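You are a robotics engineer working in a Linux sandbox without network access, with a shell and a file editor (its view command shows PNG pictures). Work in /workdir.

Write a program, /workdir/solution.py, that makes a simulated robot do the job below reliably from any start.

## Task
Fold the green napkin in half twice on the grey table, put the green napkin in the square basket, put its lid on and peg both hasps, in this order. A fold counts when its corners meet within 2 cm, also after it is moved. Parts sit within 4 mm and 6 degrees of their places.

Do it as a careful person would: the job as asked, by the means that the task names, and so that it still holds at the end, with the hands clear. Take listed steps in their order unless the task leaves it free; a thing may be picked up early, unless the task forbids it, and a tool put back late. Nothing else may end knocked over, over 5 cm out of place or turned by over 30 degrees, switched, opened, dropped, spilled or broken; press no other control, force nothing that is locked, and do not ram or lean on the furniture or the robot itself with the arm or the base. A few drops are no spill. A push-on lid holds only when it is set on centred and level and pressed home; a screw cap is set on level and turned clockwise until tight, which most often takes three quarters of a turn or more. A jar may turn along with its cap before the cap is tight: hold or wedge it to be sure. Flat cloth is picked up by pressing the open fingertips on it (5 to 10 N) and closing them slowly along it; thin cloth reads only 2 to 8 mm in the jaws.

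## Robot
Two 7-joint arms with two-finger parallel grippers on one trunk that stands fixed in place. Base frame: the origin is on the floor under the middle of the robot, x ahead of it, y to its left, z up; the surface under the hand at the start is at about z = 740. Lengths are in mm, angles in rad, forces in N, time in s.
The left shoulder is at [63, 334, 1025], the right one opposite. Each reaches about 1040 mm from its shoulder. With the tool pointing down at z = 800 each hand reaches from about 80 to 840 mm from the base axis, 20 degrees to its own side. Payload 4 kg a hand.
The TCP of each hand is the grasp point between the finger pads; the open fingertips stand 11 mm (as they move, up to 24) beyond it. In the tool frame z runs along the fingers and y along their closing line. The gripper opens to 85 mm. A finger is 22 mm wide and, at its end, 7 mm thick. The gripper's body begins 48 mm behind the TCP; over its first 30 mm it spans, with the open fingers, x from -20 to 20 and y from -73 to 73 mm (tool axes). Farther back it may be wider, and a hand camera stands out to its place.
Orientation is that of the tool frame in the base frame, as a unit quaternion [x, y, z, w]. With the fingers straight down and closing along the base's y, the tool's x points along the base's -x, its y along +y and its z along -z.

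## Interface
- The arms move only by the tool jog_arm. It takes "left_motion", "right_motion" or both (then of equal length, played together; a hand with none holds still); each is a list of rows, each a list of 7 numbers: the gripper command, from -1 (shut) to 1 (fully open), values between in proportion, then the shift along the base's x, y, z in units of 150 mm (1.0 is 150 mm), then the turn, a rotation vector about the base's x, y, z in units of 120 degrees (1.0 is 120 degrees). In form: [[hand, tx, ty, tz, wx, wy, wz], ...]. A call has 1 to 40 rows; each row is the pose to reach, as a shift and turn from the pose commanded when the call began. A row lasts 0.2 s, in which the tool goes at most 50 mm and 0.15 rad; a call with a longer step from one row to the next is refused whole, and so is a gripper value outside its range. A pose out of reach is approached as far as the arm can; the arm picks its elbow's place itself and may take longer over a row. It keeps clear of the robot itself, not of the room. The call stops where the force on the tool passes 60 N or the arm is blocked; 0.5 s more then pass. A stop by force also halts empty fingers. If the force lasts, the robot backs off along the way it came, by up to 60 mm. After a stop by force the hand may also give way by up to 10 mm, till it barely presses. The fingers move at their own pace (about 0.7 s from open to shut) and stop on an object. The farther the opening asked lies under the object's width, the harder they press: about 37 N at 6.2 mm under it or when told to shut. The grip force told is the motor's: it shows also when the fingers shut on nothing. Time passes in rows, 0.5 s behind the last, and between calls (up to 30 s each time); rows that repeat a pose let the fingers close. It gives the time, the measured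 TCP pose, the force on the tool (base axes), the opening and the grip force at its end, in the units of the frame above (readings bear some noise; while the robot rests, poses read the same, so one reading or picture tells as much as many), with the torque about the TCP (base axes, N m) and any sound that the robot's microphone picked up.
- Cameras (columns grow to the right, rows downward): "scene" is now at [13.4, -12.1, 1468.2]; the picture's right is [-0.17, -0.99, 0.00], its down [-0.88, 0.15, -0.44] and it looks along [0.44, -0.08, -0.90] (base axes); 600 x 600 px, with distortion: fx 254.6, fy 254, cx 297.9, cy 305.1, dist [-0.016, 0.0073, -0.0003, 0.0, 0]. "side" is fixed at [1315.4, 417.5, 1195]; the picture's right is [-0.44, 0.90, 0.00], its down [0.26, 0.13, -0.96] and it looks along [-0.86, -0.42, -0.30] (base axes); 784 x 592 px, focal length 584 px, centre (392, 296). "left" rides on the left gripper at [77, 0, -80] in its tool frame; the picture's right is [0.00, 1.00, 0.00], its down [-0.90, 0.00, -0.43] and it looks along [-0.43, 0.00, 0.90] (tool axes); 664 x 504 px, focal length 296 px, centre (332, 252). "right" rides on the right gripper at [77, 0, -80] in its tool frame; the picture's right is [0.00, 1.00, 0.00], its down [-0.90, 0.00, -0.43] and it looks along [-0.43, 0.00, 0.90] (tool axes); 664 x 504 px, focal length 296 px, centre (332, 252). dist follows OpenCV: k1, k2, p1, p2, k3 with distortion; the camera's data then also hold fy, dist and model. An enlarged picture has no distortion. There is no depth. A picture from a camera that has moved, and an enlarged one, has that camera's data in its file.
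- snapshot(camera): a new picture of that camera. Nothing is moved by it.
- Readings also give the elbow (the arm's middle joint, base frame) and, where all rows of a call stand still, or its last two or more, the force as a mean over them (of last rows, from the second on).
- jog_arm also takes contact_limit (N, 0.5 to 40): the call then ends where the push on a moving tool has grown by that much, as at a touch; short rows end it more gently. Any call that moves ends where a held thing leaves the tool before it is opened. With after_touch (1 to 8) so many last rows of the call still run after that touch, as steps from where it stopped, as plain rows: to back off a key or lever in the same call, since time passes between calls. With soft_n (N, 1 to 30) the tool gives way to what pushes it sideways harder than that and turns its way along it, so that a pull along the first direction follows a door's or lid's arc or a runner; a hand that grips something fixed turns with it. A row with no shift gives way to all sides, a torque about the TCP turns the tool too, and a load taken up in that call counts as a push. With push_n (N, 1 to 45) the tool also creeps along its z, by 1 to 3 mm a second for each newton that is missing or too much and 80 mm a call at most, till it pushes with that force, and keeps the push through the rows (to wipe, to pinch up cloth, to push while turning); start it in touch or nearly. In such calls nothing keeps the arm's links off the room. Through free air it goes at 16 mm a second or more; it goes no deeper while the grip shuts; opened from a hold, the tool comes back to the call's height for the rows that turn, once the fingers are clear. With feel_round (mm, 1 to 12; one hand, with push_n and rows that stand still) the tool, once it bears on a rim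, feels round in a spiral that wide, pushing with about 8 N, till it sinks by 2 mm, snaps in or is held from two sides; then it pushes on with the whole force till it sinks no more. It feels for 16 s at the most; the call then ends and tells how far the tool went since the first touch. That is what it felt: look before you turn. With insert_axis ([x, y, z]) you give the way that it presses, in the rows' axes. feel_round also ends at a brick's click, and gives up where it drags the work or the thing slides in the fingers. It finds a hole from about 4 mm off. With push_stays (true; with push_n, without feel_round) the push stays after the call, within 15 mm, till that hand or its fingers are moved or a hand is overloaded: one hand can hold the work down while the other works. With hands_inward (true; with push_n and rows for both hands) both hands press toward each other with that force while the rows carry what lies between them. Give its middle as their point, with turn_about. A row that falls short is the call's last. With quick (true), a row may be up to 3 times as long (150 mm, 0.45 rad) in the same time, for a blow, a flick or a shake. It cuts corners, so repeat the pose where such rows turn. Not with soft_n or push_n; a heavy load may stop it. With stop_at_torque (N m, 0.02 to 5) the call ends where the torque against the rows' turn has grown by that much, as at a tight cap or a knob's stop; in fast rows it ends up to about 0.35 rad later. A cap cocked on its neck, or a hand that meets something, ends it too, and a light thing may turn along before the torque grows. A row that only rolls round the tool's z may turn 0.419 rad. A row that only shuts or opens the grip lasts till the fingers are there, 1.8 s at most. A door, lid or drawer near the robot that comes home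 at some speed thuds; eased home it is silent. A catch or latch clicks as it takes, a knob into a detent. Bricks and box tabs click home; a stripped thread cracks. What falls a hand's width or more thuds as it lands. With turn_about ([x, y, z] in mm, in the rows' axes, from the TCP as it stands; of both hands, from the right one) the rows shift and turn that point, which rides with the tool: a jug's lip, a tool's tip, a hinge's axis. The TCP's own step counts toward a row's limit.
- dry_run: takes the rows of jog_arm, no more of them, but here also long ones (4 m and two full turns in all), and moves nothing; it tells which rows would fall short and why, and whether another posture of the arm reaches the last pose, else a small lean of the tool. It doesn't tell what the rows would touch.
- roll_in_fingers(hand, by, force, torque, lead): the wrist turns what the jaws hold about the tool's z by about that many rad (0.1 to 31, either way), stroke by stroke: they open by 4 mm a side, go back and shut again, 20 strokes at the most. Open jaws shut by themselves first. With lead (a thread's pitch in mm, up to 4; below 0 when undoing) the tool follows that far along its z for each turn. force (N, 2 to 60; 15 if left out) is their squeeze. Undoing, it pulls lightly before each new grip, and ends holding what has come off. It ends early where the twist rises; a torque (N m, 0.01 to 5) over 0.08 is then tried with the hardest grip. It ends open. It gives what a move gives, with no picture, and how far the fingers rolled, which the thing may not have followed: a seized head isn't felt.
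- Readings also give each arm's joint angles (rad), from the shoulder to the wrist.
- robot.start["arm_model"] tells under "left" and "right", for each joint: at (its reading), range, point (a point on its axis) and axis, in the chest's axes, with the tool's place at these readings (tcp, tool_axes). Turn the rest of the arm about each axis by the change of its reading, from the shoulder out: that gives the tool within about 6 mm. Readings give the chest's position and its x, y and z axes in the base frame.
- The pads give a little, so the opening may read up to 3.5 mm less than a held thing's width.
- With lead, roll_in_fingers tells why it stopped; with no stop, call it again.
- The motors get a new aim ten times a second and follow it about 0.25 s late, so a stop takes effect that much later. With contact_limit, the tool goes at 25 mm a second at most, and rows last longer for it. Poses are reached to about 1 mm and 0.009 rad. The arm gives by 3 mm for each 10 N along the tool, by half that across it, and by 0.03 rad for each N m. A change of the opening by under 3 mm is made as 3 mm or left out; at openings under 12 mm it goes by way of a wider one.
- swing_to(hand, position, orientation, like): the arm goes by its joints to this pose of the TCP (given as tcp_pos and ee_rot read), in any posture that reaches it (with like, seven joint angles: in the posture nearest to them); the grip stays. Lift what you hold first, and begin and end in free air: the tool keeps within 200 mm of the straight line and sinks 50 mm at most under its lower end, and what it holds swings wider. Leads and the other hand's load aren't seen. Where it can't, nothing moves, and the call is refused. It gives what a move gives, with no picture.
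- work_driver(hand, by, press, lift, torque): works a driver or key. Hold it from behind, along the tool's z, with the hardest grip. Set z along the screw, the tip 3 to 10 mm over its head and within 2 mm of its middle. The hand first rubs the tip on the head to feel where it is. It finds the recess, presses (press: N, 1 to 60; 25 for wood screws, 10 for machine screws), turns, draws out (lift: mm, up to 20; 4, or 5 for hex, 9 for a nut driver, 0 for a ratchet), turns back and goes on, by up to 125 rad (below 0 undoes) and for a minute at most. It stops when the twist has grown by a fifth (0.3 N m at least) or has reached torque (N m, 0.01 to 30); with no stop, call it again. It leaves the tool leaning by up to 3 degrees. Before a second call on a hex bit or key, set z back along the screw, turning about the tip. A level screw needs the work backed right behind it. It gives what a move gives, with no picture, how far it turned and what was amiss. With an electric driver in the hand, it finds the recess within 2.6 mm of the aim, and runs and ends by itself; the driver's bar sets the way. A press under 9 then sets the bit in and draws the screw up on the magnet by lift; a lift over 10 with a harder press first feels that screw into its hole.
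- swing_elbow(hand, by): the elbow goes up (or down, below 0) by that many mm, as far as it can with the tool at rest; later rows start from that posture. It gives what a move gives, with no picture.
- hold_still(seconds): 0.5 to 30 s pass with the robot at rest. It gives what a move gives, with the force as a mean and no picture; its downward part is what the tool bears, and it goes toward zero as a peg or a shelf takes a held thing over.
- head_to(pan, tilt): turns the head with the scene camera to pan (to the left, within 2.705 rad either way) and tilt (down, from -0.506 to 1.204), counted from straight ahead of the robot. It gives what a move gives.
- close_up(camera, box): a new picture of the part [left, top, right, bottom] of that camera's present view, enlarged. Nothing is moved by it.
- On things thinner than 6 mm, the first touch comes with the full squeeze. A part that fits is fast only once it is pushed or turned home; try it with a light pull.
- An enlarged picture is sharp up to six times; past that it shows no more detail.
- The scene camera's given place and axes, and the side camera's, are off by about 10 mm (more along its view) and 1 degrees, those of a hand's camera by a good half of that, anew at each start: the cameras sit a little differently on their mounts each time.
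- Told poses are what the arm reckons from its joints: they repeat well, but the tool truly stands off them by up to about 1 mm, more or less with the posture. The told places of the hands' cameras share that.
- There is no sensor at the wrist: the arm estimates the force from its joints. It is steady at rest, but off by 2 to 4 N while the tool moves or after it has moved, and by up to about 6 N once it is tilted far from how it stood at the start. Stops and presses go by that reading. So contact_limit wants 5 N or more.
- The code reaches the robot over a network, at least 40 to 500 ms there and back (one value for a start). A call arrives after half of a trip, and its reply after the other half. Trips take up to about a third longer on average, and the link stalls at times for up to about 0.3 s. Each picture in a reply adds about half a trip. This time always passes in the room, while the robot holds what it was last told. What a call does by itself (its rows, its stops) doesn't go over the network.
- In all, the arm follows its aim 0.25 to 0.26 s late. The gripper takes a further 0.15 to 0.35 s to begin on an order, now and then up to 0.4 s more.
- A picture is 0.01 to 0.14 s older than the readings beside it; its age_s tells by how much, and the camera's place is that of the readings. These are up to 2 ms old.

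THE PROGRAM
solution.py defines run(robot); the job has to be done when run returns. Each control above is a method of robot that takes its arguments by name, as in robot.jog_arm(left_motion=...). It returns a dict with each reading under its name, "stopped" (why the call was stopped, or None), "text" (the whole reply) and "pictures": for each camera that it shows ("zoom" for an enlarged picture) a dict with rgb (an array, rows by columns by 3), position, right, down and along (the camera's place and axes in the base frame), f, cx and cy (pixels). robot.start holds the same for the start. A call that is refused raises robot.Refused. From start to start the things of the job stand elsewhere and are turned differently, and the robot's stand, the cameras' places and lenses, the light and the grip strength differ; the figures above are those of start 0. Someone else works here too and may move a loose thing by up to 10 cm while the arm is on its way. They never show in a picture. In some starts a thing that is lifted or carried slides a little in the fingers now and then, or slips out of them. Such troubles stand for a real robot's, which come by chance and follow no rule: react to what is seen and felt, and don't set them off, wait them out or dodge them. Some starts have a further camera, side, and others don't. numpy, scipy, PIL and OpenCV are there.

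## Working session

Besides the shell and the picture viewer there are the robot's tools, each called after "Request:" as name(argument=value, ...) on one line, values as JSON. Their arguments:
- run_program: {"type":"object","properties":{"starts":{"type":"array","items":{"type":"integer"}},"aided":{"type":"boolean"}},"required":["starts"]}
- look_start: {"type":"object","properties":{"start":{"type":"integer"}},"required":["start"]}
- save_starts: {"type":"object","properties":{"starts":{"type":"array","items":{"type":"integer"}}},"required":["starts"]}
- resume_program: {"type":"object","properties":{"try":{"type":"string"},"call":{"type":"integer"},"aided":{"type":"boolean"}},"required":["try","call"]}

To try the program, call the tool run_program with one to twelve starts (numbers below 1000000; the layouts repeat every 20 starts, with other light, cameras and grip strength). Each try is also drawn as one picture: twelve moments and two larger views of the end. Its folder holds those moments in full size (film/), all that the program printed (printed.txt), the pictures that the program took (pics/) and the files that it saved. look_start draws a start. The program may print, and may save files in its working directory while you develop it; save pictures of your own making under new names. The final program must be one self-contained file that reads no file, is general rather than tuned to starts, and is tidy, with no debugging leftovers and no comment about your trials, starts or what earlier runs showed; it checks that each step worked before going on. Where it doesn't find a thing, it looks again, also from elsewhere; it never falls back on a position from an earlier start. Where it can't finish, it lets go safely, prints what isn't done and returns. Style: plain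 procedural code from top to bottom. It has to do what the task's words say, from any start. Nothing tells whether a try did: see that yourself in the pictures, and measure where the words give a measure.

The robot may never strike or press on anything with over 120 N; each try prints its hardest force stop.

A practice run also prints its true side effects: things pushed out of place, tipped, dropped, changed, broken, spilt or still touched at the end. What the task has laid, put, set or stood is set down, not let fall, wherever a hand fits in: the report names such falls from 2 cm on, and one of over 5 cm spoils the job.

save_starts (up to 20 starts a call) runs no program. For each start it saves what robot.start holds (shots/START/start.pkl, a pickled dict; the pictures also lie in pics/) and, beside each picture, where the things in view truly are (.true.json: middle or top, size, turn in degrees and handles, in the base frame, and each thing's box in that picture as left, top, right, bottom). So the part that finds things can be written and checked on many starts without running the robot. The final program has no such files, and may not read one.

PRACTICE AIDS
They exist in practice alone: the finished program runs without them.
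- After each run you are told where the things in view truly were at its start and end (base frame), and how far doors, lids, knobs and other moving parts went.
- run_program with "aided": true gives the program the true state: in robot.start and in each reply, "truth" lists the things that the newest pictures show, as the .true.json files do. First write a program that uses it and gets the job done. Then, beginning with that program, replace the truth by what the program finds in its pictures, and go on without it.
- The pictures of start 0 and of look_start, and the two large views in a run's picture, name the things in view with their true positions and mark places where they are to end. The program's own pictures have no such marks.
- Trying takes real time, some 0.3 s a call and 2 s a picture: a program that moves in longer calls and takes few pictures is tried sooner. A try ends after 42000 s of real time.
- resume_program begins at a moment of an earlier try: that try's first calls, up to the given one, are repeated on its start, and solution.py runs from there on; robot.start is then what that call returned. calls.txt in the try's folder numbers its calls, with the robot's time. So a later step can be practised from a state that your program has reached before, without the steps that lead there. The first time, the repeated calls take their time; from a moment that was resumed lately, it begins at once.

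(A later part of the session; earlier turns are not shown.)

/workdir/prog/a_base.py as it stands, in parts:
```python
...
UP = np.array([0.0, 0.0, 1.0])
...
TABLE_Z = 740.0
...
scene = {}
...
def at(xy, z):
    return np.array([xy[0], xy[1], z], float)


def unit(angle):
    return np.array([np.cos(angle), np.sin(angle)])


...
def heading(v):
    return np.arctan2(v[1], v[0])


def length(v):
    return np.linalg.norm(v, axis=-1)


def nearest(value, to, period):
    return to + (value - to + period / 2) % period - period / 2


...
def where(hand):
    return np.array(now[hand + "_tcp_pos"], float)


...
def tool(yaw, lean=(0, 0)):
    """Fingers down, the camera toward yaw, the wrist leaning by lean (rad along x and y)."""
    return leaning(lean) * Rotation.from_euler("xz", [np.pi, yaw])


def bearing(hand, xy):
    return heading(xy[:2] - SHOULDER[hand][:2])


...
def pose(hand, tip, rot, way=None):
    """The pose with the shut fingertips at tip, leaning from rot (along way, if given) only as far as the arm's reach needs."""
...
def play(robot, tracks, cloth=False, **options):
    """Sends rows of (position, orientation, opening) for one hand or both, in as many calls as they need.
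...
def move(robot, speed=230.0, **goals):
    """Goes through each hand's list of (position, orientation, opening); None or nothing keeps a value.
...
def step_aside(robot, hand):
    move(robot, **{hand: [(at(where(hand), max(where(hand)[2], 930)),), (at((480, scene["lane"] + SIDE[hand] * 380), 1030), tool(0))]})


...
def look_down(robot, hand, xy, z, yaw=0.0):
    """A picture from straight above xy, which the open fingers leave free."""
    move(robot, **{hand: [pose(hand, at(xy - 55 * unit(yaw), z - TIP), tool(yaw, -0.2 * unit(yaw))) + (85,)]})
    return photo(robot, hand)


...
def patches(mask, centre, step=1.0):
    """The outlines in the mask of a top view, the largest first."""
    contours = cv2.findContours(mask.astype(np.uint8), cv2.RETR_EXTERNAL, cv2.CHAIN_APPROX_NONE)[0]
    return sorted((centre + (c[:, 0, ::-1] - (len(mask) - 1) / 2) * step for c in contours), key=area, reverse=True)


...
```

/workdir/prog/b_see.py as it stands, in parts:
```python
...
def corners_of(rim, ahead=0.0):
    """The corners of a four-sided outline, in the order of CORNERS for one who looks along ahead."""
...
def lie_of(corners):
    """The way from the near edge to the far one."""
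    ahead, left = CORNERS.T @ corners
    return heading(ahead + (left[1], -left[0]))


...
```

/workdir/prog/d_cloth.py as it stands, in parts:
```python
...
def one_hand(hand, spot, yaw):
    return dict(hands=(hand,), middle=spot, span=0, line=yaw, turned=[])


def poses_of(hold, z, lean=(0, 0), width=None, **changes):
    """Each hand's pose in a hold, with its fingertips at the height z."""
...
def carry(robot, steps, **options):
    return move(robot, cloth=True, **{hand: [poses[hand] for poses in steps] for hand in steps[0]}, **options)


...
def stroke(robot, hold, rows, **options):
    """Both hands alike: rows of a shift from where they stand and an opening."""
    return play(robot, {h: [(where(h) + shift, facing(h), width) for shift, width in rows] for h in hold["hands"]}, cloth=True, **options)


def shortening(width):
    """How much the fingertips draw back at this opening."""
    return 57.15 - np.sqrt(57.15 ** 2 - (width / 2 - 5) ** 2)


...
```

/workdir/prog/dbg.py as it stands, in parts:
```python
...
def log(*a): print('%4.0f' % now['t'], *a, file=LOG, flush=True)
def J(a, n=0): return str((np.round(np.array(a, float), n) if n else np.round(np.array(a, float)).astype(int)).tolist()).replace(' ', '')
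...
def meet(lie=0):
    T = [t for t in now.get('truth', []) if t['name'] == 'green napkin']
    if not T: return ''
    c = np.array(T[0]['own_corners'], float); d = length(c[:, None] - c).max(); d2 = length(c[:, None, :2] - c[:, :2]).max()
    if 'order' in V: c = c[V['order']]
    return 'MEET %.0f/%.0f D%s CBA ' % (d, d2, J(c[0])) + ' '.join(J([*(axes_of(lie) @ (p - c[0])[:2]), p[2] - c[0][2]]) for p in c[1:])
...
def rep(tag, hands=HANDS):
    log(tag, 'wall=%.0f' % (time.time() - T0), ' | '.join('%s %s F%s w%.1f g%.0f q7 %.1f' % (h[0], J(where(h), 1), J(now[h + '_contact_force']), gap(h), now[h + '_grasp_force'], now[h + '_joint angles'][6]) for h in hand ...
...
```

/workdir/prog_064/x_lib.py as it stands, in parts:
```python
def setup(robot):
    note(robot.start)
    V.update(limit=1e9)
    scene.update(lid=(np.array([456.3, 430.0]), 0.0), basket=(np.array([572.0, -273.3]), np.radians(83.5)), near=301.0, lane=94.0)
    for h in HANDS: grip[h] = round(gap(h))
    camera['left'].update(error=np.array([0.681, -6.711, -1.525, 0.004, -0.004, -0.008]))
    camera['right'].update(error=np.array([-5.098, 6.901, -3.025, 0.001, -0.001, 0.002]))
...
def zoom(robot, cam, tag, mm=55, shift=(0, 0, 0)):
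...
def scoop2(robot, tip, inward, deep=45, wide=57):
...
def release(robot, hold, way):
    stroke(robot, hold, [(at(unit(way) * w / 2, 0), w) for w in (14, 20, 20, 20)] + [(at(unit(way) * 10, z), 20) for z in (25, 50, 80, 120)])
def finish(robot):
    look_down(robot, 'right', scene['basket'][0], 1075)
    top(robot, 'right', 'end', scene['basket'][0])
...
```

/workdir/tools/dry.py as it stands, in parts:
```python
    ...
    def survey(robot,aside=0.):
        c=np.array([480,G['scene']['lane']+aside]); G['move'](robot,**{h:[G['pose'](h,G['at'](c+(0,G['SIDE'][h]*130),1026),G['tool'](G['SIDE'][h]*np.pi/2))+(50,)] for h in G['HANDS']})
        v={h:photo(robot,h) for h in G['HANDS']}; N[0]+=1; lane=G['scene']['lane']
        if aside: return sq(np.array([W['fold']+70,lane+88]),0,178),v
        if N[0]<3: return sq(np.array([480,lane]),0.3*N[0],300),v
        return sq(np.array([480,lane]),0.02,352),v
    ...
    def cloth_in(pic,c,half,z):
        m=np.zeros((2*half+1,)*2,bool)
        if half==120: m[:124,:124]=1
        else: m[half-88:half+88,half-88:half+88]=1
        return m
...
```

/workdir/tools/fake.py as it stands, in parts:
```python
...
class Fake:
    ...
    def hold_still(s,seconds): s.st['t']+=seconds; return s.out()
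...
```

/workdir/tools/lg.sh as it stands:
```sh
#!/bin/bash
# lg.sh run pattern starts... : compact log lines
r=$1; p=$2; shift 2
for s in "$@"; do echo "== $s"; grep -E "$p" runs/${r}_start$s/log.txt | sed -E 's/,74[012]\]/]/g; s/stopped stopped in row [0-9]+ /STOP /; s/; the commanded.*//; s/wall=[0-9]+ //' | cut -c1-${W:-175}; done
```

View /workdir/v/a.jpg

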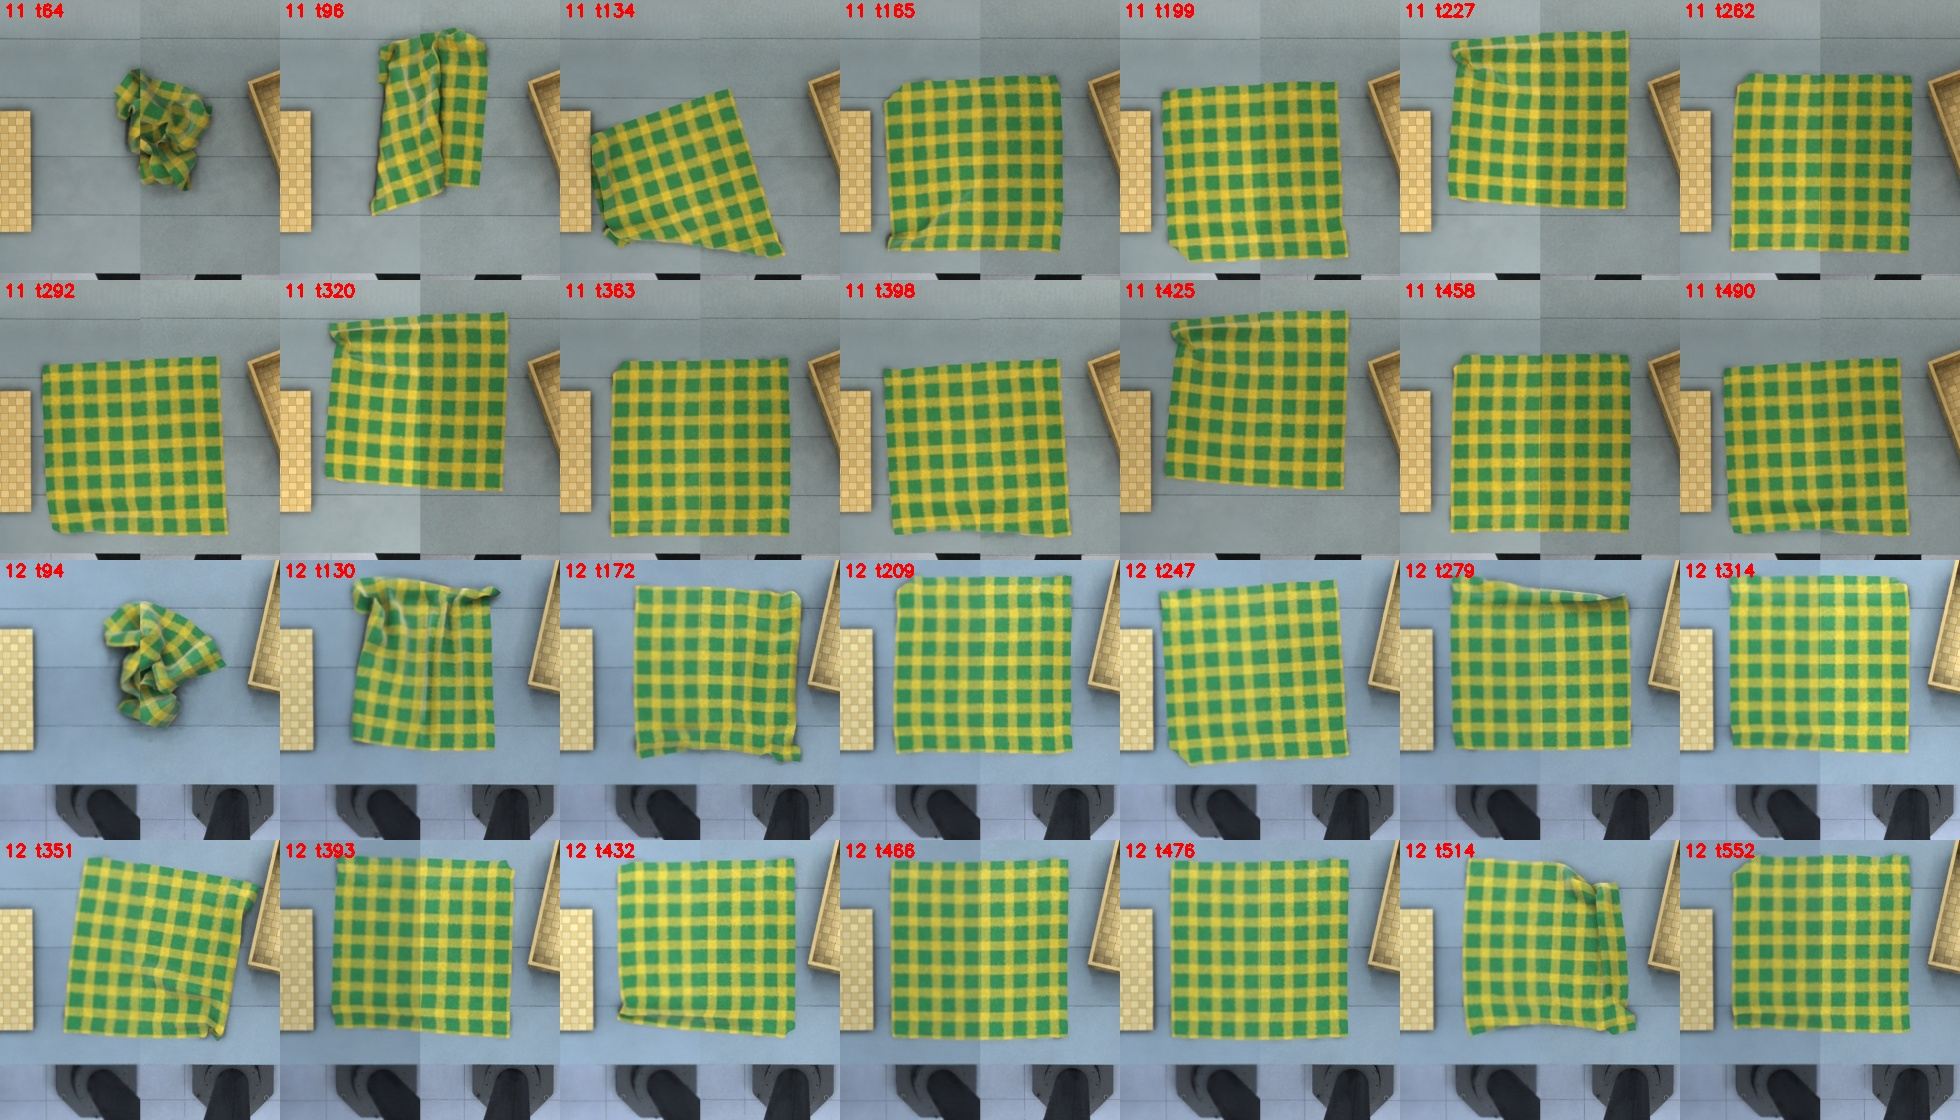

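```bash
cd /workdir && W=230 tools/lg.sh 065 "SHAPE|HOLD|PINCH|laid|swept|STOP|stopped" 11 | sed -n '/^ 199/,/^ 230/p;/^ 293/,/^ 320/p;/^ 490/,/^ 520/p' | sed -E 's/ q7 -?[0-9.]+//g'; W=230 tools/lg.sh 065 "SHAPE|HOLD|PINCH|laid|swept|STOP|stopped" 12 | sed -n '/^ 248/,/^ 314/p;/^ 433/,/^ 467/p' | sed -E 's/ q7 -?[0-9.]+//g'
```

```text
 199 SHAPE area 0.98 [-9,-2,2,-1] stray 3 T [[268,-62,745],[616,-40],[592,308,754],[288,258]] top14
 199 HOLD ('left', 'right') [568,133] span 318 line 1.63 {'right'} 1.0
 208 PINCH l [558.6,292.6,768.2] F[1,1,2] w2.0 g15 | r [577.3,-26.4,768.0] F[0,0,0] w2.0 g25
 215 STOP (right hand): the force on the tool changed by as much as was asked
 220 laid l [617.1,281.8,768.4] F[1,1,1] w2.0 g15 | r [616.6,-50.5,768.2] F[2,0,2] w2.0 g25
 223 swept l [686.8,282.5,761.2] F[-4,0,8] w51.6 g3 | r [686.9,-51.0,762.3] F[0,0,7] w50.8 g1
 227 SHAPE area 0.96 [-33,-8,10,5] stray 5 T [[364,-56,746],[720,-60],[694,293],[381,294]] top15
 227 HOLD ('left', 'right') [540,-20] span 318 line 3.13 {'right', 'left'} -1.0
 242 PINCH l [379.6,-18.0,768.1] F[1,0,0] w2.0 g25 | r [698.5,-22.5,765.7] F[1,0,4] w2.0 g23
 248 STOP (left hand): the force on the tool changed by as much as was asked
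 253 laid l [374.4,276.6,769.1] F[0,4,1] w2.0 g24 | r [373.6,-45.1,768.1] F[0,-1,1] w2.0 g23
 256 swept l [304.2,276.3,762.0] F[4,0,6] w50.8 g1 | r [306.3,-44.3,762.3] F[1,0,7] w50.4 g1
 263 SHAPE area 1.00 [-4,1,1,3] stray 2 T [[276,291,743],[272,-62],[625,-65,748],[611,260]] top9
 263 HOLD ('left', 'right') [455,245] span 325 line -0.09 set() -1.0
 272 PINCH l [616.7,229.1,765.6] F[2,0,-1] w2.0 g22 | r [292.9,260.4,768.4] F[0,0,1] w2.0 g24
 279 STOP (left hand): the force on the tool changed by as much as was asked
 283 laid l [373.3,282.8,768.5] F[-1,-1,1] w2.0 g22 | r [374.0,-51.1,767.9] F[-1,0,2] w2.0 g25
 286 swept l [305.2,282.8,761.8] F[4,0,8] w51.2 g2 | r [305.8,-51.0,762.1] F[3,0,8] w50.8 g1
 293 SHAPE area 0.99 [-21,2,7,5] stray 4 T [[271,-62,743],[627,-43],[607,308,749],[291,276]] top17
 293 SHAPE area 0.99 [-21,2,7,5] stray 4 T [[271,-62,743],[627,-43],[607,308,749],[291,276]] top17
 293 HOLD ('left', 'right') [580,132] span 321 line 1.62 {'right'} 1.0
 293 HOLD ('left', 'right') [580,132] span 321 line 1.62 {'right'} 1.0
 302 PINCH l [572.1,292.8,766.1] F[1,1,-2] w2.0 g14 | r [588.5,-28.7,768.2] F[1,0,1] w2.0 g25
 302 PINCH l [572.1,292.8,766.1] F[1,1,-2] w2.0 g14 | r [588.5,-28.7,768.2] F[1,0,1] w2.0 g25
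 308 STOP (right hand): the force on the tool changed by as much as was asked
 308 STOP (right hand): the force on the tool changed by as much as was asked
 314 laid l [616.4,279.2,767.5] F[0,0,-1] w2.0 g14 | r [616.4,-48.9,768.9] F[2,0,0] w2.0 g25
 314 laid l [616.4,279.2,767.5] F[0,0,-1] w2.0 g14 | r [616.4,-48.9,768.9] F[2,0,0] w2.0 g25
 317 swept l [685.8,278.7,761.8] F[-3,2,8] w50.8 g2 | r [686.2,-47.7,762.4] F[0,-1,6] w50.4 g1
 317 swept l [685.8,278.7,761.8] F[-3,2,8] w50.8 g2 | r [686.2,-47.7,762.4] F[0,-1,6] w50.4 g1
 320 SHAPE area 0.96 [-34,-5,9,6] stray 5 T [[357,-50],[716,-59],[693,297,743],[380,300]] top17
 320 SHAPE area 0.96 [-34,-5,9,6] stray 5 T [[357,-50],[716,-59],[693,297,743],[380,300]] top17
 320 HOLD ('left', 'right') [536,-16] span 322 line 3.11 {'right', 'left'} -1.0
 338 PINCH l [374.5,-11.6,768.3] F[2,0,0] w2.0 g25 | r [697.1,-20.9,765.8] F[1,-1,3] w2.4 g6
 345 STOP (left hand): the force on the tool changed by as much as was asked
 349 laid l [373.4,278.6,768.7] F[-2,2,1] w2.0 g25 | r [373.0,-47.2,767.8] F[1,0,0] w2.4 g6
 353 swept l [303.3,278.4,762.0] F[-2,-1,10] w50.4 g1 | r [305.4,-45.7,762.0] F[3,-2,10] w51.2 g2
 363 SHAPE area 0.99 [-6,0,-2,7] stray 2 T [[264,290],[268,-63],[622,-60,748],[599,270]] top9
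 363 HOLD ('left', 'right') [445,252] span 306 line -0.06 set() -1.0
 378 PINCH l [597.9,242.7,767.6] F[1,2,0] w2.4 g7 | r [292.1,261.8,768.5] F[1,0,0] w2.0 g24
 385 STOP (left hand): the force on the tool changed by as much as was asked
 389 laid l [373.1,270.9,768.1] F[0,0,1] w2.4 g7 | r [373.8,-40.6,768.2] F[1,0,3] w2.0 g25
 392 swept l [304.7,271.8,761.9] F[2,-2,4] w51.2 g1 | r [304.4,-40.0,762.2] F[3,0,7] w50.8 g1
 399 SHAPE area 0.96 [-45,1,8,5] stray 11 T [[271,-68,743],[622,-44],[601,307,749],[285,283]] top18
 399 HOLD ('left', 'right') [573,130] span 323 line 1.64 {'right'} 1.0
 408 PINCH l [562.5,292.3,766.6] F[0,1,-1] w2.0 g18 | r [583.8,-31.9,768.6] F[0,0,1] w2.0 g25
 414 STOP (left hand): the force on the tool changed by as much as was asked
 419 laid l [618.0,282.0,768.5] F[1,0,-1] w2.0 g18 | r [616.9,-49.5,769.3] F[1,0,0] w2.0 g25
 422 swept l [687.6,281.0,761.4] F[-4,0,9] w50.8 g3 | r [686.8,-48.8,762.3] F[-1,-1,8] w50.4 g2
 425 SHAPE area 0.96 [-33,-9,13,6] stray 5 T [[361,-53],[719,-60],[693,293,743],[382,302]] top15
 425 HOLD ('left', 'right') [539,-18] span 321 line 3.12 {'right', 'left'} -1.0
 437 PINCH l [377.0,-13.3,768.9] F[0,1,-1] w2.0 g25 | r [699.9,-22.2,765.8] F[1,-1,2] w2.0 g17
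 444 STOP (left hand): the force on the tool changed by as much as was asked
 448 laid l [373.6,277.5,768.0] F[-2,1,2] w2.0 g25 | r [373.8,-46.7,768.0] F[1,-1,0] w2.0 g17
 450 swept l [305.2,277.2,761.7] F[4,2,8] w50.8 g1 | r [305.4,-46.3,762.0] F[2,-1,6] w50.8 g1
 458 SHAPE area 1.00 [-3,-1,2,7] stray 2 T [[273,291],[274,-63],[626,-59,749],[610,267]] top9
 458 HOLD ('left', 'right') [453,250] span 321 line -0.07 set() -1.0
 469 PINCH l [613.9,240.6,766.8] F[-1,1,-1] w2.0 g16 | r [292.8,261.3,766.3] F[1,-1,1] w2.0 g25
 476 STOP (right hand): the force on the tool changed by as much as was asked
 480 laid l [372.2,280.7,767.1] F[0,-1,1] w2.0 g16 | r [373.5,-49.8,768.9] F[2,1,0] w2.0 g25
 483 swept l [305.7,281.2,761.9] F[4,1,7] w51.6 g2 | r [306.6,-49.5,761.8] F[3,0,10] w51.2 g2
 490 SHAPE area 0.97 [-30,2,4,6] stray 7 T [[270,-64],[624,-44],[601,304,750],[289,285]] top18
 490 SHAPE area 0.97 [-30,2,4,6] stray 7 T [[270,-64],[624,-44],[601,304,750],[289,285]] top18
 490 HOLD ('left', 'right') [575,130] span 320 line 1.63 {'right'} 1.0
 490 HOLD ('left', 'right') [575,130] span 320 line 1.63 {'right'} 1.0
 500 PINCH l [565.4,290.1,768.7] F[0,3,1] w2.0 g25 | r [584.2,-31.0,766.3] F[0,0,0] w2.0 g25
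 500 PINCH l [565.4,290.1,768.7] F[0,3,1] w2.0 g25 | r [584.2,-31.0,766.3] F[0,0,0] w2.0 g25
 507 STOP (left hand): the force on the tool changed by as much as was asked
 507 STOP (left hand): the force on the tool changed by as much as was asked
 513 laid l [616.4,280.2,768.4] F[0,-2,1] w2.0 g25 | r [617.4,-49.1,767.0] F[1,0,-1] w2.0 g25
 513 laid l [616.4,280.2,768.4] F[0,-2,1] w2.0 g25 | r [617.4,-49.1,767.0] F[1,0,-1] w2.0 g25
 516 swept l [685.2,280.4,761.4] F[-4,-1,7] w50.8 g1 | r [687.0,-49.5,762.3] F[-2,-1,8] w50.4 g2
 516 swept l [685.2,280.4,761.4] F[-4,-1,7] w50.8 g1 | r [687.0,-49.5,762.3] F[-2,-1,8] w50.4 g2
 520 SHAPE area 1.00 [-5,-4,6,2] stray 2 T [[361,-61,746],[716,-61],[713,294,747],[366,291]] top9
 520 SHAPE area 1.00 [-5,-4,6,2] stray 2 T [[361,-61,746],[716,-61],[713,294,747],[366,291]] top9
 528 SHAPE area 1.00 [-6,-5,6,2] stray 2 T [[361,-61,745],[716,-61],[713,294,747],[366,291]] top9
 539 PINCH l [542.7,270.6,768.4] F[0,1,0] w2.0 g24 | r [538.8,-40.5,767.8] F[0,-1,0] w2.0 g26
 610 STOP (left hand): the force on the tool changed by as much as was asked
 616 STOP (left hand): the force on the tool changed by as much as was asked
 636 STOP (right hand): the force on the tool changed by as much as was asked
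 644 STOP (right hand): the force on the tool changed by as much as was asked
 664 STOP (right hand): the force on the tool changed by as much as was asked
 683 STOP (right hand): the force on the tool changed by as much as was asked
 248 SHAPE area 0.99 [-9,2,0,3] stray 4 T [[391,-31],[741,-4],[719,346,743],[403,292]] top7
 248 HOLD ('left', 'right') [681,167] span 322 line 1.59 {'right'} 1.0
 260 PINCH l [678.3,328.4,768.1] F[0,2,1] w1.9 g36 | r [684.8,5.8,765.6] F[1,-1,3] w1.9 g36
 267 STOP (right hand): the force on the tool changed by as much as was asked
 272 laid l [642.1,311.6,769.5] F[1,0,3] w1.9 g36 | r [642.3,-15.8,767.9] F[0,-1,0] w1.9 g36
 276 swept l [711.9,311.6,762.6] F[-1,0,3] w50.0 g0 | r [711.2,-16.0,762.0] F[-2,-2,6] w50.3 g2
 279 SHAPE area 0.91 [1,13,-77,3] stray 10 T [[407,-34],[679,-11],[751,320,743],[402,315]] top31
 279 HOLD ('left', 'right') [443,142] span 319 line 1.58 {'right'} -1.0
 296 PINCH l [443.0,302.2,769.9] F[1,-2,2] w1.9 g36 | r [444.8,-17.6,767.5] F[1,-2,-2] w1.9 g36
 303 STOP (left hand): the force on the tool changed by as much as was asked
 307 laid l [493.7,310.2,769.0] F[-3,-1,10] w1.9 g35 | r [493.3,-16.0,768.0] F[1,-2,0] w1.9 g35
 311 swept l [424.2,310.2,761.8] F[2,0,6] w50.7 g1 | r [426.3,-15.2,761.8] F[1,-2,7] w50.3 g2
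 314 SHAPE area 0.99 [-13,5,1,3] stray 2 T [[395,-29],[728,-7],[748,325,745],[403,320]] top12
 433 SHAPE area 0.95 [-34,3,4,-2] stray 4 T [[421,312],[402,-23],[739,-39,747],[732,310]] top18
 433 HOLD ('left', 'right') [696,133] span 319 line 1.60 {'right'} 1.0
 447 PINCH l [691.5,292.7,767.1] F[-1,0,4] w1.9 g36 | r [701.0,-26.4,765.4] F[0,-2,2] w1.9 g36
 454 STOP (left hand): the force on the tool changed by as much as was asked
 459 laid l [642.2,310.8,768.0] F[1,1,4] w1.9 g36 | r [641.4,-16.5,767.5] F[-1,-1,0] w1.9 g36
 462 swept l [711.3,309.9,762.4] F[-4,0,10] w50.0 g1 | r [710.8,-14.5,761.7] F[-2,-1,8] w50.7 g2
 467 SHAPE area 1.00 [-3,1,4,-3] stray 2 T [[387,322,745],[386,-28],[740,-28],[741,322]] top6
```

```bash
cd /workdir && cat > /tmp/b.py <<'E'
import re,glob,sys
# per run: sequence of spread outcomes
for run in sys.argv[1:]:
  for d in sorted(glob.glob(f'/workdir/runs/{run}_*')):
    L=open(d+'/log.txt').read().split('\n'); out=[]; 
    for i,l in enumerate(L):
        if ' HOLD ' in l:
            two="'left', 'right')" in l.split('[')[0]; ah=float(l.split()[-1]); line=float(re.search(r'line (-?[\d.]+)',l)[1])
            out.append((' ' if two else ' 1')+('A' if ah>0 else 'B')+('' if abs(line-1.57)<0.7 else 'l' if line<1 else 'r'))
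        elif ' SHAPE ' in l:
            a=float(re.search(r'area ([\d.]+)',l)[1]); 
            if ' FLAT ' in L[i+1]:
                m=list(map(int,re.search(r'missing \[([^\]]*)\]',L[i+1])[1].split(','))); sk=int(re.search(r'skew (-?\d+)',L[i+1])[1])
                out.append(':'+(''.join(n for n,x in zip(('FL','FR','NR','NL'),m[:4]) if x>9) or 'ok%d'%sk)+('e' if max(map(abs,m[4:]))>=8 else ''))
            else: out.append(':%d'%(a*100))
        elif 'FOLD1' in l: out.append(' FOLD@%s '%l.split()[0])
    print(d.split('/')[-1].replace('_start',':'),''.join(out))
E
python /tmp/b.py 065 053 046
```

```text
065:0 :28 A:78 Bl:NL A:94 Br:FL Bl:ok4:ok5 FOLD@245 :44 Bl:37 Bl:46 Ar:94 Br:87 A:95 Bl:95 Bl
065:10 :28 A:73 Bl:85 A:ok3 FOLD@186 :40 Bl:60 Ar:69 Br:92 Br:92 A:92 B:FR Br:NR A:ok-2:ok-2 FOLD@564 
065:11 :21 A:53 Bl:71 Br:FLNL Bl:NL A:96 Br:FL Bl:NL A:96 Br:FL Bl:96 A:96 Br:FL Bl:97 A:ok1:ok1 FOLD@553 
065:12 :25 A:71 Br:85 Bl:FL Bl:NL A:91 B:FR Br:90 Bl:FR Br:95 A:ok-5:ok-5 Br:82 Bl:FL Bl
065:15 :31 Bl:77 A:ok11 FOLD@166 :24 Bl:55 Br:NL A:92 B:ok-2:ok-1 FOLD@422 
065:17 :24 A:63 B:ok-15 Br:FR Br:86 A:ok-5:ok-6 FOLD@265 :53 Bl:94 A:FL Bl:ok5:ok5 FOLD@500 
065:24 :35 A:79 Bl:95 A:ok4 FOLD@226 :26 Al:55 Bl:75 Br:75 Bl:75 A:FL Bl:97 Br
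065:4 :35 A:78 Bl:92 A:ok8 FOLD@185 
065:49 :32 A:80 Bl:ok17 FOLD@156 :30 Br:75 A:ok-6 Br:ok6 FOLD@396 
065:64 :35 A:81 Bl:92 A:ok7 FOLD@194 :26 Bl:73 Br:91 A:ok0 FOLD@412  1A:27 Bl:28 A:56 B
065:8 :32 A:90 B:ok0 FOLD@157 :45 Bl:91 A:ok-1 FOLD@350 :42 Bl:ok-7 Br:ok12 FOLD@550 
065:9 :32 A:75 Bl:NL A:95 B:NL A:ok-2:ok-2 FOLD@244 :43 Bl:NL A:ok-8:ok-8 Br:83 A:ok-9 FOLD@507 
053:0 :28 A:77 Bl:FLNL Bl:NR A:ok-3:ok-4 Br:ok-1 FOLD@254 
053:10 :27 A:89 Br:90 Bl:92 Br:93 Br:NR A:95 B:ok0:ok-1 FOLD@324 
053:12 :24 A:68 Br:93 Bl:93 A:90 B:91 A:88 B:88 A
053:15 :30 Br:40 A:86 B:ok-7 Br:ok4 FOLD@221 :50 A:60 A:96 B:NL A
053:17 :23 A:60 Br:85 Bl:91 A:FL Bl:NL A:ok2:ok2 FOLD@309 
053:24 :34 A:76 Bl:NRNL A:ok1:ok2 FOLD@231 
053:4 :34 A:80 Bl:91 Br:FL Bl:93 A:ok5:ok5 FOLD@254 
053:49 :30 A:68 Bl:NL A:90 B:ok1:ok1 FOLD@236 
053:64 :35 A:81 Bl:NL A:ok0:ok0 FOLD@192 
053:69 :30 A:30 A:62 Bl:84 Br:ok2 FOLD@182 
053:8 :31 A:80 Bl:93 A:ok7 FOLD@193 
053:9 :30 A:81 Bl:91 A:NL A:93 Br:FL Bl:ok1:ok1 FOLD@290 
046:0 :28 A:69 Bl:NL:NL:NL:NL:NL:NL:92 A:ok2 FOLD@270 
046:10 :27 A:74 Br:67 A:FR:FR:FR:FR:FR:FR:FR:FR:93 B:FR:FR:FR
046:12 :24 A:62 Bl:79 A:ok-1 FOLD@219 
046:24 :35 A:83 Bl:NL:NLe A:NL:95 A:NL:NL:NL:NL:NL
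046:29 :31 A:65 Bl:91 A:ok-3e B:95 A:ok-3 Br:ok-13 FOLD@257 
046:4 :34 A:77 Bl:NL:NL:NL:NL:NL:NL:NL:NL:90 A:NL:NL:NL:93 A
046:44 :34 A:74 Bl:ok-1 FOLD@154 
046:49 :28 A:75 Bl:ok4 FOLD@157 
046:64 :35 A:77 Bl:NL:NL:NL:NL:NL:NL:NL:NL:NL:NL:NL:NL:92 A
046:69 :30 A:32 A:78 Bl:93 A:92 Br:92 A:FL:FL:FL:FL:FL:FL:FL:FL:93 B
046:8 :32 A:74 Bl:93 A:ok4 FOLD@195 
046:9 :30 A:73 Bl:NL:NL:NL:NL:NLe A:NL:94 A:FLNL:NL:NL:NL:NL:NL
```

```bash
cd /workdir && W=200 tools/lg.sh 065 "." 10 | sed -n '/DROPPED/,$p' | sed -E 's/ q7 -?[0-9.]+//g' | grep -v "STOP\|LOCATE" | head -60;  W=200 tools/lg.sh 065 "." 49 | sed -n '/DROPPED/,$p' | sed -E 's/ q7 -?[0-9.]+//g' | grep -v "STOP\|LOCATE" | head -40; W=200 tools/lg.sh 065 "." 4 | sed -n '/^ 320/,$p' | sed -E 's/ q7 -?[0-9.]+//g' | grep -v "STOP\|LOCATE"; grep -n "60 N\|force on the tool pass\|stopped" runs/065_start17/log.txt | grep -v "changed by as much" | cut -c1-250
```

```text
 700 DROPPED
 704 EMPTY [[431.0,-358.4],[694.9,-301.2]] heads [[370.3,-289.6]] T [340,-286,760] -11/0 [410,56,750] -25/79
 706 PEGS [[340,-285]] T [340,-286,760] -11/0 [410,56,750] -25/79
 708 PEG [340.0,-286.3,772.0] shank [0,0] cam [341,-280,1021] T [340,-286,760] -11/0 [410,56,750] -25/79
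 715 peg r [340.0,-285.9,786.9] F[0,2,2] w22.9 g35
 718 ## overhole p76 85.3/22.9 T [432,-357,834] -20/1 [410,56,750] -25/79
 720 touch 12.0 r [431.0,-357.6,843.6] F[0,2,2] w22.9 g35
 740 felt -2.7 r [430.6,-357.4,828.9] F[0,5,2] w22.9 g35
 744 EMPTY [[696.1,-310.3]] heads [[429.4,-356.7]] T [430,-358,801] -19/0 [410,56,750] -25/79
 750 PEGS [[415,42],[437,-390]] T [430,-358,801] -19/0 [410,56,750] -25/79
 753 PEG [428.7,-360.5,772.0] shank [8,-4] cam [427,-345,1023] T [430,-358,801] -19/0 [410,56,750] -25/79
 760 peg r [429.1,-359.2,787.6] F[1,3,3] w35.7 g35
 764 EMPTY [[696.8,-315.6]] heads [[429.3,-358.3]] T [430,-359,801] -20/0 [410,56,750] -25/79
 770 PEGS [[416,41],[436,-390]] T [430,-359,801] -20/0 [410,56,750] -25/79
 775 PEG [430.5,-361.8,772.0] shank [0,0] cam [427,-347,1022] T [430,-359,801] -20/0 [410,56,750] -25/79
 780 peg r [430.3,-360.9,788.0] F[1,4,4] w35.7 g35
 784 EMPTY [[696.7,-316.7]] heads [[429.3,-360.9]] T [430,-362,801] -20/0 [410,56,750] -25/79
 789 PEGS [[415,41],[436,-393]] T [430,-362,801] -20/0 [410,56,750] -25/79
 793 PEG [429.4,-364.2,772.0] shank [6,-6] cam [427,-351,1023] T [430,-362,801] -20/0 [410,56,750] -25/79
 799 peg r [428.8,-363.6,787.4] F[1,3,3] w35.7 g34
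 803 EMPTY [[696.8,-319.2]] heads [[429.3,-361.8]] T [431,-364,801] -20/0 [410,56,750] -25/79
 808 PEGS [[437,-394],[415,41]] T [431,-364,801] -20/0 [410,56,750] -25/79
 812 PEG [430.2,-364.9,772.0] shank [4,-6] cam [426,-354,1022] T [431,-364,801] -20/0 [410,56,750] -25/79
 818 peg r [430.0,-364.0,787.2] F[-1,3,2] w35.7 g35
 822 EMPTY [[697.1,-319.7]] heads [[429.9,-362.6]] T [431,-364,801] -20/0 [410,56,750] -25/79
 827 PEGS [[415,41],[437,-395]] T [431,-364,801] -20/0 [410,56,750] -25/79
 832 PEG [429.2,-366.2,772.0] shank [7,-4] cam [428,-352,1023] T [431,-364,801] -20/0 [410,56,750] -25/79
 838 peg r [429.6,-365.9,788.2] F[-2,4,11] w35.7 g34
 842 EMPTY [[698.6,-321.3]] heads [[430.9,-363.3]] T [432,-365,801] -20/0 [410,56,750] -25/79
 847 PEGS [[416,41],[439,-396]] T [432,-365,801] -20/0 [410,56,750] -25/79
 852 PEG [430.5,-367.4,772.0] shank [6,-3] cam [429,-354,1023] T [432,-365,801] -20/0 [410,56,750] -25/79
 858 peg r [430.1,-366.6,787.3] F[1,2,1] w35.7 g35
 862 EMPTY [[699.2,-323.6]] heads [[431.7,-366.4]] T [433,-367,801] -20/0 [410,56,750] -25/79
 868 PEGS [[415,41]] T [433,-367,801] -20/0 [410,56,750] -25/79
 870 PEG [418.1,50.4,751.5] shank [-24,14] cam [411,43,1024] T [433,-367,801] -20/0 [410,56,750] -25/79
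 878 peg r [427.3,45.0,765.5] F[1,1,4] w22.3 g35
 883 ## overhole p111 85.3/22.3 T [433,-367,801] -20/0 [699,-324,835] -69/2
 885 touch 12.9 r [701.5,-311.8,843.1] F[0,2,1] w22.3 g35
 895 felt 0.9 r [702.5,-309.8,831.1] F[0,2,2] w22.3 g35
 897 FAILED a peg would not go into its hasp
 536 DROPPED
 540 EMPTY [[440.8,-303.8],[709.6,-278.9]] heads [[384.2,-378.5]] T [349,-51,750] 35/79 [358,-392,760] 21/0
 543 PEGS [[358,-60],[359,-391]] T [349,-51,750] 35/79 [358,-392,760] 21/0
 545 PEG [359.1,-391.0,772.0] shank [0,0] cam [359,-385,1027] T [349,-51,750] 35/79 [358,-392,760] 21/0
 552 peg r [358.9,-391.0,787.6] F[1,0,1] w22.8 g27
 554 ## overhole p60 85.2/22.8 T [349,-51,750] 35/79 [440,-303,833] 30/0
 557 touch 13.9 r [440.1,-304.4,846.2] F[1,-1,0] w22.8 g26
 564 felt -3.3 r [440.2,-300.5,829.0] F[1,1,1] w22.8 g27
 568 EMPTY [[708.1,-279.3]] heads [[440.1,-300.4]] T [349,-51,750] 35/79 [440,-300,801] 32/0
 571 PEGS [[358,-59]] T [349,-51,750] 35/79 [440,-300,801] 32/0
 575 PEG [356.5,-44.5,751.5] shank [-22,-15] cam [354,-54,1027] T [349,-51,750] 35/79 [440,-300,801] 32/0
 581 peg r [359.5,-42.8,768.6] F[2,0,-1] w22.8 g27
 586 ## overhole p64 85.2/22.8 T [473,-28,783] -51/79 [440,-300,801] 32/0
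 589 touch -4.5 r [465.6,-17.2,768.0] F[1,0,0] w22.4 g26
 596 EMPTY [[708.1,-278.8]] heads [[439.9,-299.9]] T [476,-26,750] -51/79 [440,-300,801] 32/0
 599 PEGS [[464,-33]] T [476,-26,750] -51/79 [440,-300,801] 32/0
 603 PEG [470.4,-17.8,751.5] shank [15,-23] cam [460,-29,1027] T [476,-26,750] -51/79 [440,-300,801] 32/0
 611 peg r [464.4,-9.2,766.0] F[0,1,0] w22.8 g27
 618 ## overhole p68 85.2/22.8 T [708,-277,836] -72/1 [440,-300,801] 32/0
 620 touch 11.7 r [709.0,-266.2,841.6] F[1,-1,1] w22.8 g27
 632 felt 1.2 r [713.1,-264.1,831.1] F[2,0,0] w22.8 g27
 638 EMPTY [] heads [[443.8,-302.3],[711.4,-271.6]] T [711,-272,801] -71/0 [444,-303,801] 34/0
 638 DONE pegging the hasps t=638
 320 PEGS [[346,-30]] T [557,-408,801] -48/0 [337,-17,750] 4/79
 323 PEG [346.0,-15.3,751.5] shank [-27,-4] cam [347,-26,1032] T [557,-408,801] -48/0 [337,-17,750] 4/79
 332 peg r [355.9,-14.1,765.2] F[-1,2,0] w22.9 g28
 339 ## overhole p49 85.1/22.9 T [557,-408,801] -48/0 [588,-138,838] 36/1
 341 touch 9.7 r [595.1,-131.0,839.0] F[-1,2,0] w22.9 g27
 346 felt 2.0 r [594.6,-131.6,831.3] F[-2,2,2] w22.9 g28
 348 SHORT right [1.976e+01 1.000e-02] [607,-116,896] [0.511, 1.286, 0.265, 0.276, 0.007, 2.051, 0.539] peg_hasp
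 350 EMPTY [] heads [[588.0,-140.1],[558.2,-409.8]] T [557,-408,801] -48/0 [588,-141,801] 37/0
 350 DONE pegging the hasps t=350
109: 556 stopped stopped in row 8 (right hand): the force on the tool passed its limit at 60 N (the readings are from after the stop); th
```

```bash
cd /workdir && cp -r prog prog_065 && cat > solution.py <<'E'
import time
def run(robot):
    print('begin', time.time())
    robot.hold_still(seconds=6)
    print('end', time.time())
E
W=230 tools/lg.sh 065 "." 17 | sed -n '/^ 552/,/^ 591/p' | sed -E 's/ q7 -?[0-9.]+//g'
```

```text
 552 LOCATE basket 800.0 [476.2,-249.9] -6.5 side 238.5 seen 1.00 T [477,-249,770] -7/0
 552 PACKET share 1.03 contrast 0.13 top [566,-180] lie -0.03 tip -0 beyond [5,24] MEET 40/39 D[555,-160,748] CBA [2,1,1] [-13,2,11] [19,-21,-1]
 556 STOP (right hand): the force on the tool passed its limit at 60 N (the readings are from after the stop); th
 567 PINCH l [480.3,476.0,1030.3] F[0,0,-2] w50.5 g0 | r [510.7,-213.6,773.8] F[1,0,-1] w1.9 g41
 578 laid l [480.2,475.9,1030.3] F[-1,0,-2] w50.5 g0 | r [373.2,95.0,768.5] F[-1,0,0] w1.5 g40
 582 swept l [480.2,475.9,1030.3] F[-1,0,-2] w50.5 g0 | r [307.1,97.6,761.6] F[3,0,9] w51.3 g2
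 587 LOCATE basket 800.0 [476.3,-249.7] -6.5 side 238.2 seen 1.00 T [477,-249,770] -7/0
 589 PEGS [[221,-326],[222,-201]] T [222,-201,760] -10/0 [221,-326,760] -13/0
 591 LOCATE lid 752.0 [419.6,427.6] 0.1 side 238.7 seen 1.00 T [420,429,759] 0/0
```

Request:
resume_program(try="065_start49", call=1, aided=true)

```text
start 49: the program ran to its end; ended at 15 s after 1 calls; force stops 0; side effects: none; picture: runs/066_start49/film.png
truly, at the start (base frame, mm): green napkin middle [568.0, 9.0, 759.0], its own corners [[525.0, 31.0, 741.0], [459.0, -59.0, 749.0], [600.0, -146.0, 741.0], [663.0, 107.0, 741.0]], 34% lying open; grey table top [635.0, -90.0, 740.0], turned -90.0 degrees; square basket top [577.0, -287.0, 745.0], turned -87.0 degrees; plaited basket middle [577.0, -287.0, 770.0], turned -87.0 degrees; plaited lid middle [487.0, 410.0, 759.0], turned -106.0 degrees; basket peg middle [343.0, -225.0, 760.0], turned -59.0 degrees; basket peg middle [358.0, -392.0, 760.0], turned -69.0 degrees; folded blue t-shirt middle [481.0, -555.0, 771.0], turned -89.0 degrees; folded blue t-shirt middle [480.0, -563.0, 750.0], turned -91.0 degrees
truly, at the end (base frame, mm): green napkin middle [568.0, 9.0, 759.0], its own corners [[525.0, 31.0, 741.0], [459.0, -59.0, 749.0], [600.0, -146.0, 741.0], [663.0, 107.0, 741.0]], 34% lying open; grey table top [635.0, -90.0, 740.0], turned -90.0 degrees; square basket top [577.0, -287.0, 745.0], turned -87.0 degrees; plaited basket middle [577.0, -287.0, 770.0], turned -87.0 degrees; plaited lid middle [487.0, 410.0, 759.0], turned -106.0 degrees; basket peg middle [343.0, -225.0, 760.0], turned -59.0 degrees; basket peg middle [358.0, -392.0, 760.0], turned -69.0 degrees; folded blue t-shirt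 middle [481.0, -555.0, 771.0], turned -89.0 degrees; folded blue t-shirt middle [480.0, -563.0, 750.0], turned -91.0 degrees
begin 1798513910.600148
end 1798513921.6311662
```

Request:
resume_program(try="065_start11", call=1, aided=true)

```text
start 11: the program ran to its end; ended at 15 s after 1 calls; force stops 0; side effects: none; picture: runs/067_start11/film.png
truly, at the start (base frame, mm): green napkin middle [510.0, 70.0, 760.0], its own corners [[474.0, 86.0, 741.0], [401.0, 12.0, 741.0], [566.0, -30.0, 746.0], [576.0, 137.0, 741.0]], 26% lying open; grey table top [585.0, -90.0, 740.0], turned -90.0 degrees; square basket top [527.0, -251.0, 745.0], turned 111.0 degrees; plaited basket middle [527.0, -251.0, 770.0], turned 111.0 degrees; plaited lid middle [437.0, 362.0, 759.0], turned 10.0 degrees; basket peg middle [292.0, -243.0, 760.0], turned -120.0 degrees; basket peg middle [286.0, -364.0, 760.0], turned -77.0 degrees; folded blue t-shirt middle [431.0, -555.0, 771.0], turned -89.0 degrees; folded blue t-shirt middle [430.0, -563.0, 750.0], turned -91.0 degrees
truly, at the end (base frame, mm): green napkin middle [510.0, 70.0, 760.0], its own corners [[474.0, 86.0, 741.0], [401.0, 12.0, 741.0], [566.0, -30.0, 746.0], [576.0, 137.0, 741.0]], 26% lying open; grey table top [585.0, -90.0, 740.0], turned -90.0 degrees; square basket top [527.0, -251.0, 745.0], turned 111.0 degrees; plaited basket middle [527.0, -251.0, 770.0], turned 111.0 degrees; plaited lid middle [437.0, 362.0, 759.0], turned 10.0 degrees; basket peg middle [292.0, -243.0, 760.0], turned -120.0 degrees; basket peg middle [286.0, -364.0, 760.0], turned -77.0 degrees; folded blue t-shirt middle [431.0, -555.0, 771.0], turned -89.0 degrees; folded blue t-shirt middle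 [430.0, -563.0, 750.0], turned -91.0 degrees
begin 1798513994.3622727
end 1798514006.1407425
```

```bash
cd /workdir && cat tools/xbuild.sh && cat >> prog/x_lib.py <<'E'
def slide(robot, hand, centre, goal, turn, force=6):
    yaw = (bearing(hand, centre) + bearing(hand, goal) - turn) / 2
    hold = one_hand(hand, np.array(centre, float), yaw)
    carry(robot, [poses_of(hold, TABLE_Z + 8 + z - shortening(85), width=85) for z in (90, 30, 3)])
    n = int(max(abs(turn) / 0.08, length(goal - centre) / 15)) + 1
    ps = [poses_of(hold, TABLE_Z + 11 - shortening(85), middle=centre + s * (goal - centre), line=yaw + s * turn)[hand] for s in np.r_[[0] * 4, np.linspace(0, 1, n + 1)[1:], 1]]
    play(robot, {hand: [(p - ps[0][0] + where(hand), r, 85) for p, r, _ in ps]}, cloth=True, push_n=force)
    rep('SLID', [hand])
    stroke(robot, hold, [(20 * UP, 85), (45 * UP, 85), (90 * UP, 85)])
def corner_scoop(robot, rim, ahead):
    outline = corners_of(rim, ahead)
    inward = unit(heading(outline[0] - outline[2]))
    return scoop2(robot, outline[2] + ((rim - outline[2]) @ inward).min() * inward, inward)
def straight(robot, hold, out, prof=((195, 812), (140, 820), (80, 820), (20, 812), (-35, 797), (-65, 777), (-88, 753)), zooms=(2, 4)):
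    c = scene['basket'][0]; steps = [poses_of(hold, 765)]
    for i, (s, z) in enumerate(prof):
        steps.append(poses_of(hold, z, middle=c + s * out, line=heading(out) - np.pi / 2))
        if i in zooms:
            carry(robot, steps, speed=150); steps = []; zoom(robot, 'side', 'h%d' % i, 150, (-50, -80, 20))
    carry(robot, steps, speed=150); rep('HAULED', ['right']); zoom(robot, 'side', 'down', 150, (-50, -80, 20))
    release(robot, hold, heading(-out)); finish(robot)
def trial(robot, slant, start=345, **kw):
    out = unit(nearest(scene['basket'][1], 0, np.pi / 2) + np.pi / 2 - slant)
    rim, views = survey(robot, 85); o = corners_of(rim); zoom(robot, 'side', 'start', 70)
    V['order'] = list(np.argsort(V['cs'][:, 2] + 1e-3 * V['cs'][:, 0]))
    goal = scene['basket'][0] + start * out
    step_aside(robot, 'right')
    slide(robot, 'left', o.mean(0), goal, heading(out) - heading(o[0] - o[2]))
    pic = look_down(robot, 'left', goal, 1000, bearing('left', goal))
    rim = patches(cloth_in(pic, goal, 200, TABLE_Z + 3), goal)[0]; ahead = heading(out) - np.pi / 4
    o = corners_of(rim, ahead); log('SLID to', J(o.mean(0) - goal), '%.2f' % (lie_of(o) - ahead), meet(lie_of(o)))
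    move(robot, left=[pose("left", at((540, scene["lane"] + 300), 1000), tool(0, (0, 0.5)))])
    hold = corner_scoop(robot, rim, ahead); zoom(robot, 'side', 'shut', 150, (-50, -80, 20)); log('SHUT', meet(ahead))
    straight(robot, hold, out, **kw); log('END', meet(ahead))
E
cat > prog/x_10.py <<'E'
def run(robot):
    setup(robot); trial(robot, np.radians(28))
E
tools/xbuild.sh x_10.py
```

```text
#!/bin/bash
cd /workdir/prog; cat a_base.py b_see.py c_things.py d_cloth.py e_fold.py f_shut.py dbg.py x_lib.py $1 > ../solution.py; python -m py_compile ../solution.py
```

Request:
resume_program(try="053_start64", call=106, aided=true)

```text
start 64: the program ran to its end; ended at 254 s after 29 calls; force stops 0; side effects: none; picture: runs/068_start64/film.png
truly, at the start (base frame, mm): green napkin middle [530.0, -9.0, 758.0], its own corners [[501.0, 0.0, 741.0], [434.0, -81.0, 741.0], [612.0, -126.0, 741.0], [640.0, 124.0, 741.0]], 37% lying open; grey table top [635.0, -90.0, 740.0], turned -90.0 degrees; square basket top [572.0, -274.0, 745.0], turned -6.0 degrees; plaited basket middle [572.0, -274.0, 770.0], turned -6.0 degrees; plaited lid middle [464.0, 422.0, 759.0], turned -149.0 degrees; basket peg middle [333.0, -222.0, 760.0], turned -105.0 degrees; basket peg middle [326.0, -348.0, 760.0], turned -72.0 degrees; folded blue t-shirt middle [481.0, -555.0, 771.0], turned -89.0 degrees; folded blue t-shirt middle [480.0, -563.0, 750.0], turned -91.0 degrees
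truly, at the end (base frame, mm): green napkin middle [559.0, -277.0, 755.0], its own corners [[580.0, -174.0, 760.0], [577.0, -173.0, 760.0], [582.0, -174.0, 755.0], [584.0, -174.0, 754.0]], 20% lying open; grey table top [635.0, -90.0, 740.0], turned -90.0 degrees; square basket top [567.0, -286.0, 745.0], turned -7.0 degrees; plaited basket middle [567.0, -286.0, 770.0], turned -7.0 degrees; plaited lid middle [457.0, 429.0, 759.0], turned -90.0 degrees; basket peg middle [333.0, -222.0, 760.0], turned -105.0 degrees; basket peg middle [326.0, -348.0, 760.0], turned -72.0 degrees; folded blue t-shirt middle [481.0, -555.0, 771.0], turned -89.0 degrees; folded blue t-shirt middle [480.0, -563.0, 750.0], turned -91.0 degrees
```

```bash
cd /workdir; W=200 tools/lg.sh 068 "." 64
```

```text
== 64
 212 Z start side MEET 17/17 D[673,273] CBA [3,-1,0] [5,-3,1] [16,-5,2] tip [480,310,1026] w50.3/50.3
 226 SLID l [762.3,12.5,755.5] F[1,0,6] w85.0 g0 q7 -0.3
 230 SLID to [-9,4] -0.10 MEET 17/17 D[829,108] CBA [3,-1,-1] [6,-3,1] [16,-6,2]
 241 SCOOP l [540.2,405.2,1021.1] F[3,-4,0] w85.0 g0 q7 0.3 | r [708.5,-48.4,766.4] F[-2,-2,8] w3.9 g15 q7 -1.1
 241 Z shut side MEET 17/17 D[827,107] CBA [4,-1,-1] [6,-3,1] [16,-5,2] tip [540,393,1000] w85.0/3.9
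 241 SHUT MEET 17/17 D[827,107] CBA [4,-2,-1] [5,-4,1] [15,-8,2]
 244 Z h2 side MEET 13/13 D[688,-58,743] CBA [3,0,0] [6,-2,0] [12,-5,2] tip [541,393,1000] w85.0/3.5
 247 Z h4 side MEET 18/8 D[623,-171,806] CBA [4,-1,-6] [-4,1,9] [-3,-2,11] tip [541,394,1000] w85.0/3.5
 249 HAULED r [522.5,-346.0,777.7] F[1,-2,0] w3.5 g14 q7 -0.6
 249 Z down side MEET 13/4 D[590,-167,761] CBA [0,0,-5] [-4,1,7] [-1,0,7] tip [541,394,1000] w85.0/3.5
 254 TOP end MEET 9/7 D[582,-174,755] CBA [2,0,-1] [-5,1,5] [-2,0,5]
 254 END MEET 9/7 D[582,-174,755] CBA [2,0,-1] [-5,2,5] [-2,0,5]
```

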